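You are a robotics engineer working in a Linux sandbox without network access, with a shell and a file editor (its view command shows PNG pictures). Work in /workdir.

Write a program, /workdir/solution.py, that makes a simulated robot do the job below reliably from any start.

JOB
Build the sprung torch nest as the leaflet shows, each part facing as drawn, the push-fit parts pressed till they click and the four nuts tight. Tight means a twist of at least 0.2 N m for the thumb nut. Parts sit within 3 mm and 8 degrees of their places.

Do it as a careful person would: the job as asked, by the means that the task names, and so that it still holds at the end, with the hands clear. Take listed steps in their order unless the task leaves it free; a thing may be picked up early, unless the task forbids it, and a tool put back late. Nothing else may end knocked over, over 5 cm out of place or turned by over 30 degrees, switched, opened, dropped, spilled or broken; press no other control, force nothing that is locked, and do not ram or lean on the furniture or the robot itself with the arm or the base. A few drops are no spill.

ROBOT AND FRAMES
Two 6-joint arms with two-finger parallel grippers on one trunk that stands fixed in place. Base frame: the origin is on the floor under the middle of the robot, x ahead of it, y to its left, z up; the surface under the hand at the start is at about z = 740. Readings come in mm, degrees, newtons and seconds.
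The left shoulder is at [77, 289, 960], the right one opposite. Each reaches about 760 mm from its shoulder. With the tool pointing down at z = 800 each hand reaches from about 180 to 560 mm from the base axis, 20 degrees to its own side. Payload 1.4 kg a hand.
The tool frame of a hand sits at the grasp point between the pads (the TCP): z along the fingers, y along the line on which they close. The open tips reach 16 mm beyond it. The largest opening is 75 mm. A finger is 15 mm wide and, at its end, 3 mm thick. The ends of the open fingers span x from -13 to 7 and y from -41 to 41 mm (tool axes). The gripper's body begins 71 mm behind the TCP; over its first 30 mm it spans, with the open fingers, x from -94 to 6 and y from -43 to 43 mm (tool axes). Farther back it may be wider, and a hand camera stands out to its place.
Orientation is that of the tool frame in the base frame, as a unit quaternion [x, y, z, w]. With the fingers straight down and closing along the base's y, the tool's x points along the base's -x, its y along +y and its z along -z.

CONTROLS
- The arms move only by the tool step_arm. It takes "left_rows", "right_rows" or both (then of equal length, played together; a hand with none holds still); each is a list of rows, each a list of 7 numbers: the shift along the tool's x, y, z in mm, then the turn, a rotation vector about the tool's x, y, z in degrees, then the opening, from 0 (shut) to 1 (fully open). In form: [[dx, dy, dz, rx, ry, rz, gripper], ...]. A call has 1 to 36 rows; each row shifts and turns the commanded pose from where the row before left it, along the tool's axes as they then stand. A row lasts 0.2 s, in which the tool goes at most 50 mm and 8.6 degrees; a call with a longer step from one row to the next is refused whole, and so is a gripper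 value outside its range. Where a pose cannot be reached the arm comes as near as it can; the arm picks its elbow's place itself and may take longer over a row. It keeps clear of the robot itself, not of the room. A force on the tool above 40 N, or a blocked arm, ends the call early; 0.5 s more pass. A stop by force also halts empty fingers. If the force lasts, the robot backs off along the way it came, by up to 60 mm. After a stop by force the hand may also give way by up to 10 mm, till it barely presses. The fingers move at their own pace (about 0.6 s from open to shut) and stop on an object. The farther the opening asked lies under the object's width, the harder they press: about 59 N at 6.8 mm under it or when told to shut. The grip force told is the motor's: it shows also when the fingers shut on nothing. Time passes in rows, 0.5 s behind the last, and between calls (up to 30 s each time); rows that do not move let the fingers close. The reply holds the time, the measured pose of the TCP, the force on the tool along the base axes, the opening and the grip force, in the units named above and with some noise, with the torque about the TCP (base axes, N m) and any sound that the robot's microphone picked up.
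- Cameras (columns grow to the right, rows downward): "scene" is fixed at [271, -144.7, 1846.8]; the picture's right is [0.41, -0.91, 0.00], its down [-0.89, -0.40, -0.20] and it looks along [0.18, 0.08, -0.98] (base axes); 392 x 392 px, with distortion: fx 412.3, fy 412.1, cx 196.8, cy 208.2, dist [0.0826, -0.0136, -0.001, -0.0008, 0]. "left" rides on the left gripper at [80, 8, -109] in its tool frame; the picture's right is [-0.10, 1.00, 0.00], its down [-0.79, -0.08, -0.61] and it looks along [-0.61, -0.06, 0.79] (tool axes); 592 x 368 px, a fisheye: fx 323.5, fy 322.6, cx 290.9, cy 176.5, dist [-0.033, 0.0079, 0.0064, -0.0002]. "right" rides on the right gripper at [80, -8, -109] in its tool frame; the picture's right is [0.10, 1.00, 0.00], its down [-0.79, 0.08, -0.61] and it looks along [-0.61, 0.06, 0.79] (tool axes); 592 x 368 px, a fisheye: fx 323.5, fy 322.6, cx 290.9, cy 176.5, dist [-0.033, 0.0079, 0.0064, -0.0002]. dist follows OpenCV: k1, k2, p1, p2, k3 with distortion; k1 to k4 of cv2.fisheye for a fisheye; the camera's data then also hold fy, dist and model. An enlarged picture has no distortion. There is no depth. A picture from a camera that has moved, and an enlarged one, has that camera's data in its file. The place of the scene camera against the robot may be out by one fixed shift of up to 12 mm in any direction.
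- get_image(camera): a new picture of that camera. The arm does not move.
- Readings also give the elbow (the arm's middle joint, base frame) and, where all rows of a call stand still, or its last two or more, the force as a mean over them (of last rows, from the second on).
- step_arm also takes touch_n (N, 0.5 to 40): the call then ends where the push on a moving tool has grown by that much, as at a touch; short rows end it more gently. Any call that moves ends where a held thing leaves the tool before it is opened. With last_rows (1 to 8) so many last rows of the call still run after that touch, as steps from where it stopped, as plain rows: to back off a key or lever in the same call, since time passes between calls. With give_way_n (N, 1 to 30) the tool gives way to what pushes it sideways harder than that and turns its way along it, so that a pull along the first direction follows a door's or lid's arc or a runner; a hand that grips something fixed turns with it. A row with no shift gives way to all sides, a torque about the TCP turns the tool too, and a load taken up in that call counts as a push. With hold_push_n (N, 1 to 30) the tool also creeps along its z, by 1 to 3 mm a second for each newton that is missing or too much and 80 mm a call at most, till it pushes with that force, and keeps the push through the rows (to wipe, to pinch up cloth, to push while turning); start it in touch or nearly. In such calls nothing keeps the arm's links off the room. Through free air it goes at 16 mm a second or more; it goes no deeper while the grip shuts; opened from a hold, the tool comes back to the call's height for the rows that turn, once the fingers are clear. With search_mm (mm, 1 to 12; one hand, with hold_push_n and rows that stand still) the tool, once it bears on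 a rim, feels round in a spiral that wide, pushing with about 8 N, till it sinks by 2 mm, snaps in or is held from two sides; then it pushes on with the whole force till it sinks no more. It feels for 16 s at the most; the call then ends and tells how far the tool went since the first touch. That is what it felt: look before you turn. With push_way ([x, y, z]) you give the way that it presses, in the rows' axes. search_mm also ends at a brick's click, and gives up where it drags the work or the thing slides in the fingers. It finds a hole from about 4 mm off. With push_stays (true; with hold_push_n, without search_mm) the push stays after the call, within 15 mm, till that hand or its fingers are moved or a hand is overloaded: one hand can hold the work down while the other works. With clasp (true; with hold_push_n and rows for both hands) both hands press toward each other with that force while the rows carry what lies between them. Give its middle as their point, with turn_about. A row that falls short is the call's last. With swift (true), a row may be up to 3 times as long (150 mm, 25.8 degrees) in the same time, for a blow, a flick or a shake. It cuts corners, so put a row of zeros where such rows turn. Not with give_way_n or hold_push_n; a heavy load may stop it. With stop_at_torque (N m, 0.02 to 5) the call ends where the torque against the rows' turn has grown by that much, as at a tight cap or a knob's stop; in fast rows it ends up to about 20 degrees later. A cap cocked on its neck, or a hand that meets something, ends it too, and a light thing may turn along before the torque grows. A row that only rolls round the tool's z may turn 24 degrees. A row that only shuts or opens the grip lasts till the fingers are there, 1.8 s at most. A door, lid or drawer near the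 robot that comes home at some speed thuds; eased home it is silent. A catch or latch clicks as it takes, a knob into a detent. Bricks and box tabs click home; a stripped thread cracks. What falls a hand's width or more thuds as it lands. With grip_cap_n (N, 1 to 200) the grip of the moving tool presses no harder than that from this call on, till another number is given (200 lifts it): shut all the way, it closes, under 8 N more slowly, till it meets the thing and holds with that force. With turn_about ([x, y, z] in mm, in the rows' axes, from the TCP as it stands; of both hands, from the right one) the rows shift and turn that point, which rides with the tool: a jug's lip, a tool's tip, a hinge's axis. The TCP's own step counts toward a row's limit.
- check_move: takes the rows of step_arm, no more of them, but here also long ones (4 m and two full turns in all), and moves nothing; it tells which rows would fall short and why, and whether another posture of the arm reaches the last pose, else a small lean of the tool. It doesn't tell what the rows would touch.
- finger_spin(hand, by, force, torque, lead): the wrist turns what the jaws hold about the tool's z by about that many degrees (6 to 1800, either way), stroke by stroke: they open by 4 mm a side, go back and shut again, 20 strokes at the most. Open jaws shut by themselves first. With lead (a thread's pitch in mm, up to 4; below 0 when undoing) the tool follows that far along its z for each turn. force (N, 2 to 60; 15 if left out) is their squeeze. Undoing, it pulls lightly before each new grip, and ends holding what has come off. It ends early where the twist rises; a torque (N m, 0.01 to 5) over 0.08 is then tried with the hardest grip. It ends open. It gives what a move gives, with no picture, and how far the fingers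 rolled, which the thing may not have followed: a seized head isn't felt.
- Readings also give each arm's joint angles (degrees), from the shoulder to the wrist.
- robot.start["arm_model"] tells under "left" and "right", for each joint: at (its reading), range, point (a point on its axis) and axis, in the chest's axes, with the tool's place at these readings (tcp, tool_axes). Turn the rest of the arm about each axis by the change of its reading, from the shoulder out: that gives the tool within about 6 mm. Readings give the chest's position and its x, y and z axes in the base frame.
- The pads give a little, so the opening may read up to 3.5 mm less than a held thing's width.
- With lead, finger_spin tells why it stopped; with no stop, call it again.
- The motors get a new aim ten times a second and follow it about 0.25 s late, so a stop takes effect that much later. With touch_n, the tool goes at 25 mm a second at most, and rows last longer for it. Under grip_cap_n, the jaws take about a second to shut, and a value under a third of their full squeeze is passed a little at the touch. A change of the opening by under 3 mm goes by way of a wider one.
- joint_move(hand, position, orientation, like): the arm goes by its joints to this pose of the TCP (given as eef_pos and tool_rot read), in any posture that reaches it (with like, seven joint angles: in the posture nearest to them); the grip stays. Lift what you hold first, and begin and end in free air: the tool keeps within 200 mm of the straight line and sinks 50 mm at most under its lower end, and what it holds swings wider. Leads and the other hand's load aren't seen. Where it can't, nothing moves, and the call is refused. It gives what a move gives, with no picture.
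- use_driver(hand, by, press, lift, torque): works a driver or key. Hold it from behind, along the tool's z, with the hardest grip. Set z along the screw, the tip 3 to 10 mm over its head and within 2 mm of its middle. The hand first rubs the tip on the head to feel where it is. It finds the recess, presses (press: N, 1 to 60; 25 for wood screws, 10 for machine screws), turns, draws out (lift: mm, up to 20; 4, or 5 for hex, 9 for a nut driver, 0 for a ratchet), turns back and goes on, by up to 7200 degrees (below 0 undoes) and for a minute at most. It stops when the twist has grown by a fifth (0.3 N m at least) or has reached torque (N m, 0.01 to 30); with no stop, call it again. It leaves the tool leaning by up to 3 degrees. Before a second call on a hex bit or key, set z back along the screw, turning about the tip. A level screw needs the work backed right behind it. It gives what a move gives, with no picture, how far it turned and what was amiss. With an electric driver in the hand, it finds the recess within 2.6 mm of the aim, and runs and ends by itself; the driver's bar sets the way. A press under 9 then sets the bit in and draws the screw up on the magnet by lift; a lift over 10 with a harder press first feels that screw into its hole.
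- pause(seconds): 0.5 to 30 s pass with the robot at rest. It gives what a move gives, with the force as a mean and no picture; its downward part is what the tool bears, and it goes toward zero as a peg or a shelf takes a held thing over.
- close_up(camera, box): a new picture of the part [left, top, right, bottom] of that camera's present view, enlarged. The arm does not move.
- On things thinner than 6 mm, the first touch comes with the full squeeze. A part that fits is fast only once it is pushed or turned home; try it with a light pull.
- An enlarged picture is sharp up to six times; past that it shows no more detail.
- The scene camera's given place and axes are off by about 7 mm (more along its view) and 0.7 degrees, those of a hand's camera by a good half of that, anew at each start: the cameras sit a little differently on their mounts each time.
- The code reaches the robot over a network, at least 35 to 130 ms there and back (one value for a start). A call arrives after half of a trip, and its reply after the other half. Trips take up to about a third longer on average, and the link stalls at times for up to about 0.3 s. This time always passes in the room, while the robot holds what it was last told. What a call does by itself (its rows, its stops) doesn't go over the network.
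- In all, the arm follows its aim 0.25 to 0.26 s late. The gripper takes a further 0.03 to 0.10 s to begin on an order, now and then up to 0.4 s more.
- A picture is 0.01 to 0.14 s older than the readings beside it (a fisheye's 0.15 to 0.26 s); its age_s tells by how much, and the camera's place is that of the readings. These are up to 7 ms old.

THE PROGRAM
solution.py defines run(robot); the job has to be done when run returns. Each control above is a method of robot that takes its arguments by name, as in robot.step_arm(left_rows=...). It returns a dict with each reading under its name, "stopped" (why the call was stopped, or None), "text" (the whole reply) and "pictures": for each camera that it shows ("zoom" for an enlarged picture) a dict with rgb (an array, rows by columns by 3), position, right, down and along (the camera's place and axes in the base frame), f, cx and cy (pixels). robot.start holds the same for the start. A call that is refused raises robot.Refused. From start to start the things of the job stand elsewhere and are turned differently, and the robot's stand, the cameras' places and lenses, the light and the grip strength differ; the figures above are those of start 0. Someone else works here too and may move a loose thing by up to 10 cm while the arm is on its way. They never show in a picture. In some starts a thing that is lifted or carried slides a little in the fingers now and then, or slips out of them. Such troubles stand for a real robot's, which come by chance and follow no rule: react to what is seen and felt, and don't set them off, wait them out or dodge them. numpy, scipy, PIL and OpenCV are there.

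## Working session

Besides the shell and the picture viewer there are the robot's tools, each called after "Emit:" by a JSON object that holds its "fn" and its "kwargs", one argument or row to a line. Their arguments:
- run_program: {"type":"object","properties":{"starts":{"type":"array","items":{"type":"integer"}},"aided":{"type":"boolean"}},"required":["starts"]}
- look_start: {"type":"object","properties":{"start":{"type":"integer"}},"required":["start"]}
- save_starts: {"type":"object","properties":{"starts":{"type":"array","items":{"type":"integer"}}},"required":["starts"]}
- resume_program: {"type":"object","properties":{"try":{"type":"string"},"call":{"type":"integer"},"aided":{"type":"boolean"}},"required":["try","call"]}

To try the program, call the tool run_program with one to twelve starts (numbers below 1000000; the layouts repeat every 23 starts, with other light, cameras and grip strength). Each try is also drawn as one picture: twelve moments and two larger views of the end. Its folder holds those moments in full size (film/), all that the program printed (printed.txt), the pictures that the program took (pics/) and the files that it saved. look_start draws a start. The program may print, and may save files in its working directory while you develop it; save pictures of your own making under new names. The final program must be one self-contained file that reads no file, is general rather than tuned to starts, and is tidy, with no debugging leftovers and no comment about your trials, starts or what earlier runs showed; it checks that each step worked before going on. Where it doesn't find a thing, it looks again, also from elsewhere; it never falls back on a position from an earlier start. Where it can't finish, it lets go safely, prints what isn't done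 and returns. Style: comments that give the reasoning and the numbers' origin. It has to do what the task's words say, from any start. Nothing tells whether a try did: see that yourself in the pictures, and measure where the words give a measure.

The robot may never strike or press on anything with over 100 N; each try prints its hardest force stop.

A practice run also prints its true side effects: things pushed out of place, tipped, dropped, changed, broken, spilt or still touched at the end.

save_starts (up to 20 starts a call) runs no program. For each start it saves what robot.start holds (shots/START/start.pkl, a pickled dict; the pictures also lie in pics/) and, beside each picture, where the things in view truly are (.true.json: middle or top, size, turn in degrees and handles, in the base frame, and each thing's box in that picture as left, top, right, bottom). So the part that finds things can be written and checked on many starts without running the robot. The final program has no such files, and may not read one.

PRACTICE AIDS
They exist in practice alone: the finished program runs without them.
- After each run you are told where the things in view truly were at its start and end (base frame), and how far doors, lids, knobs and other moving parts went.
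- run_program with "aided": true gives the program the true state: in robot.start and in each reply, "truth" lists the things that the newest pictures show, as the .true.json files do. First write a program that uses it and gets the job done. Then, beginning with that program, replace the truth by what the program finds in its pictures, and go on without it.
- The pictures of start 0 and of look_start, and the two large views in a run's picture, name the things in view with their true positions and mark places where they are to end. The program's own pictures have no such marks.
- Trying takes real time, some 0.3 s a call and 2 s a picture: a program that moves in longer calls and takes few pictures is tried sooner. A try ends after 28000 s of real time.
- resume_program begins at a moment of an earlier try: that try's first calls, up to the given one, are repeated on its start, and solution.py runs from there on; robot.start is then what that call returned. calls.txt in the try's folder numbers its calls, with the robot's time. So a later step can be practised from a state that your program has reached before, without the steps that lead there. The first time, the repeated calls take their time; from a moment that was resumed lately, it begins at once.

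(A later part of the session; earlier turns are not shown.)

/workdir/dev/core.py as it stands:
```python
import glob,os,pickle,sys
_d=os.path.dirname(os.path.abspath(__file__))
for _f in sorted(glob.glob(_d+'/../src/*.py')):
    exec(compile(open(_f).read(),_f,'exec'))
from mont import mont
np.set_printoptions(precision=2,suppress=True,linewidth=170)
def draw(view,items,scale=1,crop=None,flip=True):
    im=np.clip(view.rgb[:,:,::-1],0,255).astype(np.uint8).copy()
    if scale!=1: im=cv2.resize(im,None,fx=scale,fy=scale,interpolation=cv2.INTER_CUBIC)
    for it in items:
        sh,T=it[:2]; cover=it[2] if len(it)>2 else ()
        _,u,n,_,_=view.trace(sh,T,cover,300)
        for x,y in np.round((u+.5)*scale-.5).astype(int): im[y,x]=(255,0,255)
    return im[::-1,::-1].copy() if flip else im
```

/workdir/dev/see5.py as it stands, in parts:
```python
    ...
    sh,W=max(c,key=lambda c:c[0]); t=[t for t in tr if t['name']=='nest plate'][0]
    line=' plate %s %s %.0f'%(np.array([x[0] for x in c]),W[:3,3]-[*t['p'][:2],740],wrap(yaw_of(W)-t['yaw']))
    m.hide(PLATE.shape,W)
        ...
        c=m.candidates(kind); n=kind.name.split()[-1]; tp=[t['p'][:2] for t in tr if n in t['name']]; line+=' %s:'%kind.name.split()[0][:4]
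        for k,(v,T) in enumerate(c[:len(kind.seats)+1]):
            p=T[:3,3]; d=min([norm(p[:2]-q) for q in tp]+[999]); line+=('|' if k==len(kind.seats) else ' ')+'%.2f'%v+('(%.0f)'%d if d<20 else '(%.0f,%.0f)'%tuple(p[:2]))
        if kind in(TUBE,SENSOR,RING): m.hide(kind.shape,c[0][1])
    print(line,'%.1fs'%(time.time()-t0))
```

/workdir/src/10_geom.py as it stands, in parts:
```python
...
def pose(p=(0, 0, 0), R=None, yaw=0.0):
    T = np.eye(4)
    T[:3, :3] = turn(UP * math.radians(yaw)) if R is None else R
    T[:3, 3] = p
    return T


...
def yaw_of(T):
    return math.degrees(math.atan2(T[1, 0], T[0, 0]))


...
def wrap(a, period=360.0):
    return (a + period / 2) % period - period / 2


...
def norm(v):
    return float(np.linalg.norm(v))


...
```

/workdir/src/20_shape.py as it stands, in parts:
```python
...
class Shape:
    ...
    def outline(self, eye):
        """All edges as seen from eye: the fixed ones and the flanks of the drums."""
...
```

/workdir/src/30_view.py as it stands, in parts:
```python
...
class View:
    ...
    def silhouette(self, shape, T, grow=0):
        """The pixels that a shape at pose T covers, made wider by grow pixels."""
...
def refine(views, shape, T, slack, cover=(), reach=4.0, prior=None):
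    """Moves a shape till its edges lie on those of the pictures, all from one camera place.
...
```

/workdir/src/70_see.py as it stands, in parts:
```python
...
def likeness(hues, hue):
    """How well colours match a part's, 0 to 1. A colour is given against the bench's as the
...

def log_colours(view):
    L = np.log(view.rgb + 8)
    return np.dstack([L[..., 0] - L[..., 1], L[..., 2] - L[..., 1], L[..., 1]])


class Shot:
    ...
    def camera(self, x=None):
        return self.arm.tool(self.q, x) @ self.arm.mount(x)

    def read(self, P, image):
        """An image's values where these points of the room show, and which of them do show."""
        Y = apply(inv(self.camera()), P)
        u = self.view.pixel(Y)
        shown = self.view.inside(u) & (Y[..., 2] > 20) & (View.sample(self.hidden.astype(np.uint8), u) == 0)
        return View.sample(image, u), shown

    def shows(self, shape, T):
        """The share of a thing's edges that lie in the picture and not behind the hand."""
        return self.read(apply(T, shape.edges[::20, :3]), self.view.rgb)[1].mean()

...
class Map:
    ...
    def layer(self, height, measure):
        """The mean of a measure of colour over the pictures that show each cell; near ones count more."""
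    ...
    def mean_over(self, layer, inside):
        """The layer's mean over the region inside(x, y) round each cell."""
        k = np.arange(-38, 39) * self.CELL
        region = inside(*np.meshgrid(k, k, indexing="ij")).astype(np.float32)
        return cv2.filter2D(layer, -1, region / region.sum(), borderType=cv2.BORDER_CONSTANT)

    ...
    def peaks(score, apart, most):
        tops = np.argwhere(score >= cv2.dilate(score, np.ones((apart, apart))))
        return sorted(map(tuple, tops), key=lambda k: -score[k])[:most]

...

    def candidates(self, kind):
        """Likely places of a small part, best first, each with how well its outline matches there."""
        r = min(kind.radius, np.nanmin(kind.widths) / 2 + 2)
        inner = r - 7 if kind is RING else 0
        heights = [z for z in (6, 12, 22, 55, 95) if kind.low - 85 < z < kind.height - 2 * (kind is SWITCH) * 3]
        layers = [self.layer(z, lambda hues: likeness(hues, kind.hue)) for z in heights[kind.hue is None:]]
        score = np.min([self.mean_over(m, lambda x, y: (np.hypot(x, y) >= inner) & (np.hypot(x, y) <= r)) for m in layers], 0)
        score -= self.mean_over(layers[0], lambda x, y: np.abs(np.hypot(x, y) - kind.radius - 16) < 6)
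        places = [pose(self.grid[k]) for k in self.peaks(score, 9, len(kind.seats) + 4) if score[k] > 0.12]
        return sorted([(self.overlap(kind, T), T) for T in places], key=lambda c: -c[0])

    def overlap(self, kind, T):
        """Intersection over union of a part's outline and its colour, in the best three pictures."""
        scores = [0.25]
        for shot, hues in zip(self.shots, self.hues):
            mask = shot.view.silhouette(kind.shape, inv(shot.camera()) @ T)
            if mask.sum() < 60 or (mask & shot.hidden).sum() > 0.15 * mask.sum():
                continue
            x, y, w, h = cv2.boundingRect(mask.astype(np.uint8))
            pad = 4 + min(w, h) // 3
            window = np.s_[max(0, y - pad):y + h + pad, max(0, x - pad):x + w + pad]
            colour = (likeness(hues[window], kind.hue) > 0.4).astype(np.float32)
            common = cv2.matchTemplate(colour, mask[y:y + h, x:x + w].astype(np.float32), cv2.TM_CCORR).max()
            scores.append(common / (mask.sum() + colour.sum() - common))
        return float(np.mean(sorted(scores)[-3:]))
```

```bash
cd /workdir; python3 - <<'E'
p='src/70_see.py'; s=open(p).read()
a=s.index('    def candidates(self'); 
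s=s[:a]+'''    def candidates(self, kind):
        """Likely places of a small part, best first, each with a score from 0 to 1: its colour
        stands there at all its heights, has bare bench round it and the part's outline."""
        r = min(kind.radius, np.nanmin(kind.widths) / 2 + 2)
        inner = r - 7 if kind is RING else 0
        heights = {TUBE: (12, 22, 55, 95), BUSH: (12,), SWITCH: (6, 12)}.get(kind, [z for z in (6, 12, 22) if z < kind.height])
        score = np.min([self.mean_over(self.layer(z, lambda hues: likeness(hues, kind.hue)),
                                       lambda x, y: (np.hypot(x, y) >= inner) & (np.hypot(x, y) <= r)) for z in heights], 0)
        bare = self.mean_over(self.layer(6, bareness), lambda x, y: np.abs(np.hypot(x, y) - kind.radius - 16) < 8)
        known = self.mean_over(self.layer(6, lambda hues: 1), lambda x, y: np.abs(np.hypot(x, y) - kind.radius - 16) < 8)
        score *= np.clip((bare / (known + 0.01) - 0.2) / 0.35, 0, 1)
        tops = [k for k in self.peaks(score, 1 + 2 * int(kind.radius / 3), len(kind.seats) + 4) if score[k] > 0.1]
        self.dbg = [(score[k], bare[k] / (known[k] + .01), self.overlap(kind, pose(self.grid[k])), self.grid[k]) for k in tops]  #D
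        return sorted([(math.sqrt(score[k]) * self.overlap(kind, pose(self.grid[k])), pose(self.grid[k])) for k in tops], key=lambda c: -c[0])

    def overlap(self, kind, T):
        """How well a part's outline matches in the best three pictures that show it: the intersection
        over the union with its colour or, for the tube, which is as white as the walls, its edges."""
        scores = []
        for shot, hues in zip(self.shots, self.hues):
            S = inv(shot.camera()) @ T
            mask = shot.view.silhouette(kind.shape, S)
            if mask.sum() < 60 or (mask & shot.hidden).sum() > 0.25 * mask.sum():
                continue
            if kind is TUBE:
                scores.append(refine([shot.view], kind.shape, S, [8, 8, 2, 1, 1, 0.1], [shot.fingers], 6).share * shot.shows(kind.shape, T))
                continue
            x, y, w, h = cv2.boundingRect(mask.astype(np.uint8))
            window = np.s_[max(0, y - 7):y + h + 7, max(0, x - 7):x + w + 7]
            colour = ((likeness(hues[window], kind.hue) > 0.4) & ~shot.hidden[window]).astype(np.float32)
            common = cv2.matchTemplate(colour, mask[y:y + h, x:x + w].astype(np.float32), cv2.TM_CCORR).max()
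            scores.append(common / (mask.sum() + colour.sum() - common))
        return float(np.mean(sorted(scores)[-3:])) if scores else 0.3
'''
s=s.replace('''def log_colours(''','''def bareness(hues):
    return np.clip((0.05 - hues[..., 0]) / 0.02, 0, 1) * (np.hypot(hues[..., 0], hues[..., 1]) < 0.1)


def log_colours(''')
open(p,'w').write(s)
p='dev/see5.py'; s=open(p).read()
a=s.index("        for k,(v,T) in enumerate"); b=s.index("        if kind in(TUBE,SENSOR")
s=s[:a]+'''        for k,(v,T) in enumerate(c[:len(kind.seats)+1]):
            if k<len(kind.seats)-1: continue
            p=T[:3,3]; g=[x for x in m.dbg if norm(x[3]-p)<1][0]; d=min([norm(p[:2]-q) for q in tp]+[999]); line+=('|' if k==len(kind.seats) else ' ')+'%.0f=%.0f,%.0f,%.0f'%(100*v,100*g[0],100*g[1],100*g[2])+('(%.0f)'%d if d<20 else '(%.0f,%.0f)'%tuple(p[:2]) if v>.2 else '')
'''+s[b:]
s=s.replace("line=' plate %s %s %.0f'%(np.array([x[0] for x in c]),W[:3,3]-[*t['p'][:2],740],wrap(yaw_of(W)-t['yaw']))","line=''")
open(p,'w').write(s)
E
cd dev; python3 see5.py
```

```text
016_start0
 tube: 57=78,75,65(428,-280)|26=55,46,35(732,-40) ring: 72=77,79,82(560,-348) sens: 62=81,98,69(280,-164) limi: 39=64,95,49(8) stop: 58=65,91,72(6) red: 88=87,79,94(7) blue: 67=70,86,80(4)|44=53,85,60(484,396) thum: 25=32,73,44(3)|13=20,81,29(9) guid: 51=86,86,55(5)|47=90,56,49(732,-252) 8.8s
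016_start1
 tube: 41=71,64,49(752,-432)|19=51,45,26 ring: 79=87,78,85(656,-248) sens: 62=84,93,67(584,-392) limi: 24=49,96,34(3) stop: 64=68,89,78(3) red: 89=92,85,93(3)|41=62,85,53(448,404) blue: 65=64,84,81(2)|41=51,85,57(476,348) thum: 30=42,92,46(3) guid: 71=82,92,78(3)|44=86,54,48(744,-304) 6.2s
016_start2
 tube: 58=88,68,62(724,-176)|26=52,45,35(772,-44) ring: 80=88,78,85(676,-248) sens: 36=77,74,41(724,-120) limi: 37=72,92,44(10) stop: 64=64,86,80(1) red: 89=89,82,94(4) blue: 62=64,89,78(3)|46=56,86,61(524,392) thum: 31=45,87,46(6) guid: 73=78,97,82(2)|42=62,48,54(768,-32) 8.1s
016_start5
 tube: 53=79,77,59(380,-408)|24=53,46,33(732,-40) ring: 80=87,82,86(648,-192) sens: 60=88,98,64(644,-12) limi: 27=62,96,35(9) stop: 63=63,90,79(4) red: 90=90,87,95(3)|46=62,79,58(444,400) blue: 74=68,90,90(4)|47=59,83,61(476,340) thum: 31=43,93,47(1)|4=16,90,10 guid: 73=83,95,80(3)|48=86,56,52(724,-324) 8.2s
016_start6
 tube: 55=83,75,60(484,-328)|18=50,50,25 ring: 76=82,84,83(416,-184) sens: 63=88,75,67(692,-20) limi: 25=57,93,34(11) stop: 61=62,85,77(6) red: 85=84,76,92(2) blue: 56=57,88,74(1)|44=56,84,59(472,396) thum: 36=56,92,49(2)|10=10,95,30 guid: 74=85,96,80(4)|46=89,54,49(736,-264) 8.8s
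016_start8
 tube: 45=86,78,49(552,-404)|23=53,47,31(720,-48) ring: 75=80,87,84(532,-292) sens: 31=56,95,41(240,68) limi: 31=61,97,40(5) stop: 66=68,86,80(1) red: 89=88,79,95(2)|43=63,86,54(448,400) blue: 68=69,87,82(1)|34=52,84,47(476,344) thum: 38=51,90,53(676,-96)|12=21,87,26 guid: 71=85,92,78(4)|48=90,55,51(724,-256) 7.9s
016_start10
 tube: 49=83,71,53(660,-120)|9=65,56,11 ring: 77=77,86,87(348,-360) sens: 74=94,98,76(592,-276) limi: 37=70,83,44(7) stop: 62=68,74,76(4) red: 89=90,65,93(2) blue: 63=64,61,79(2)|40=52,57,56(472,396) thum: 57=65,93,70(388,-276) guid: 58=80,91,65(3)|46=90,56,49(712,-220) 5.9s
016_start11
 tube: 74=92,77,77(656,-316)|24=52,46,33(728,24) ring: 78=84,79,85(472,-380) sens: 56=74,93,65(444,164) limi: 47=68,94,57(11) stop: 68=66,88,84(6) red: 90=90,81,95(1) blue: 66=68,88,80(1)|44=58,84,58(476,396) thum: 37=48,87,54(10)|12=23,93,25 guid: 68=80,97,76(2)|50=88,56,53(732,-252) 7.9s
015_start3
 tube: 58=84,75,64(680,-200)|27=52,47,38(736,-56) ring: 73=75,91,85(328,-196) sens: 73=83,93,80(428,-132) limi: 24=41,95,37(6) stop: 51=64,82,63(5) red: 90=91,89,94(3)|48=72,94,57(460,400) blue: 80=81,85,89(4)|53=69,95,64(488,348) thum: 43=53,86,59(7) guid: 44=80,66,49(4)|43=84,55,47(748,-252) 5.1s
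015_start7
 tube: 64=89,70,68(636,-460)|21=52,56,29(740,-388) ring: 78=86,83,84(628,-364) sens: 70=91,98,73(532,-336) limi: 41=51,96,57(6) stop: 61=73,84,72(3) red: 89=90,86,94(4)|49=72,96,58(460,356) blue: 68=76,80,78(3)|44=61,92,57(488,304) thum: 30=47,87,44(7)|10=11,95,30 guid: 50=88,92,54(4)|40=86,55,43(740,-396) 5.4s
015_start9
 tube: 67=85,75,73(584,-420)|28=50,44,40(772,-80) ring: 75=82,91,83(460,-212) sens: 60=76,95,69(520,152) limi: 41=60,91,53(10) stop: 67=71,87,79(4) red: 82=80,85,92(2)|44=63,87,55(492,404) blue: 63=71,94,74(5)|44=65,88,55(520,352) thum: 29=44,83,43(12) guid: 42=74,55,49(768,-284)|32=68,56,39(776,108) 6.9s
```

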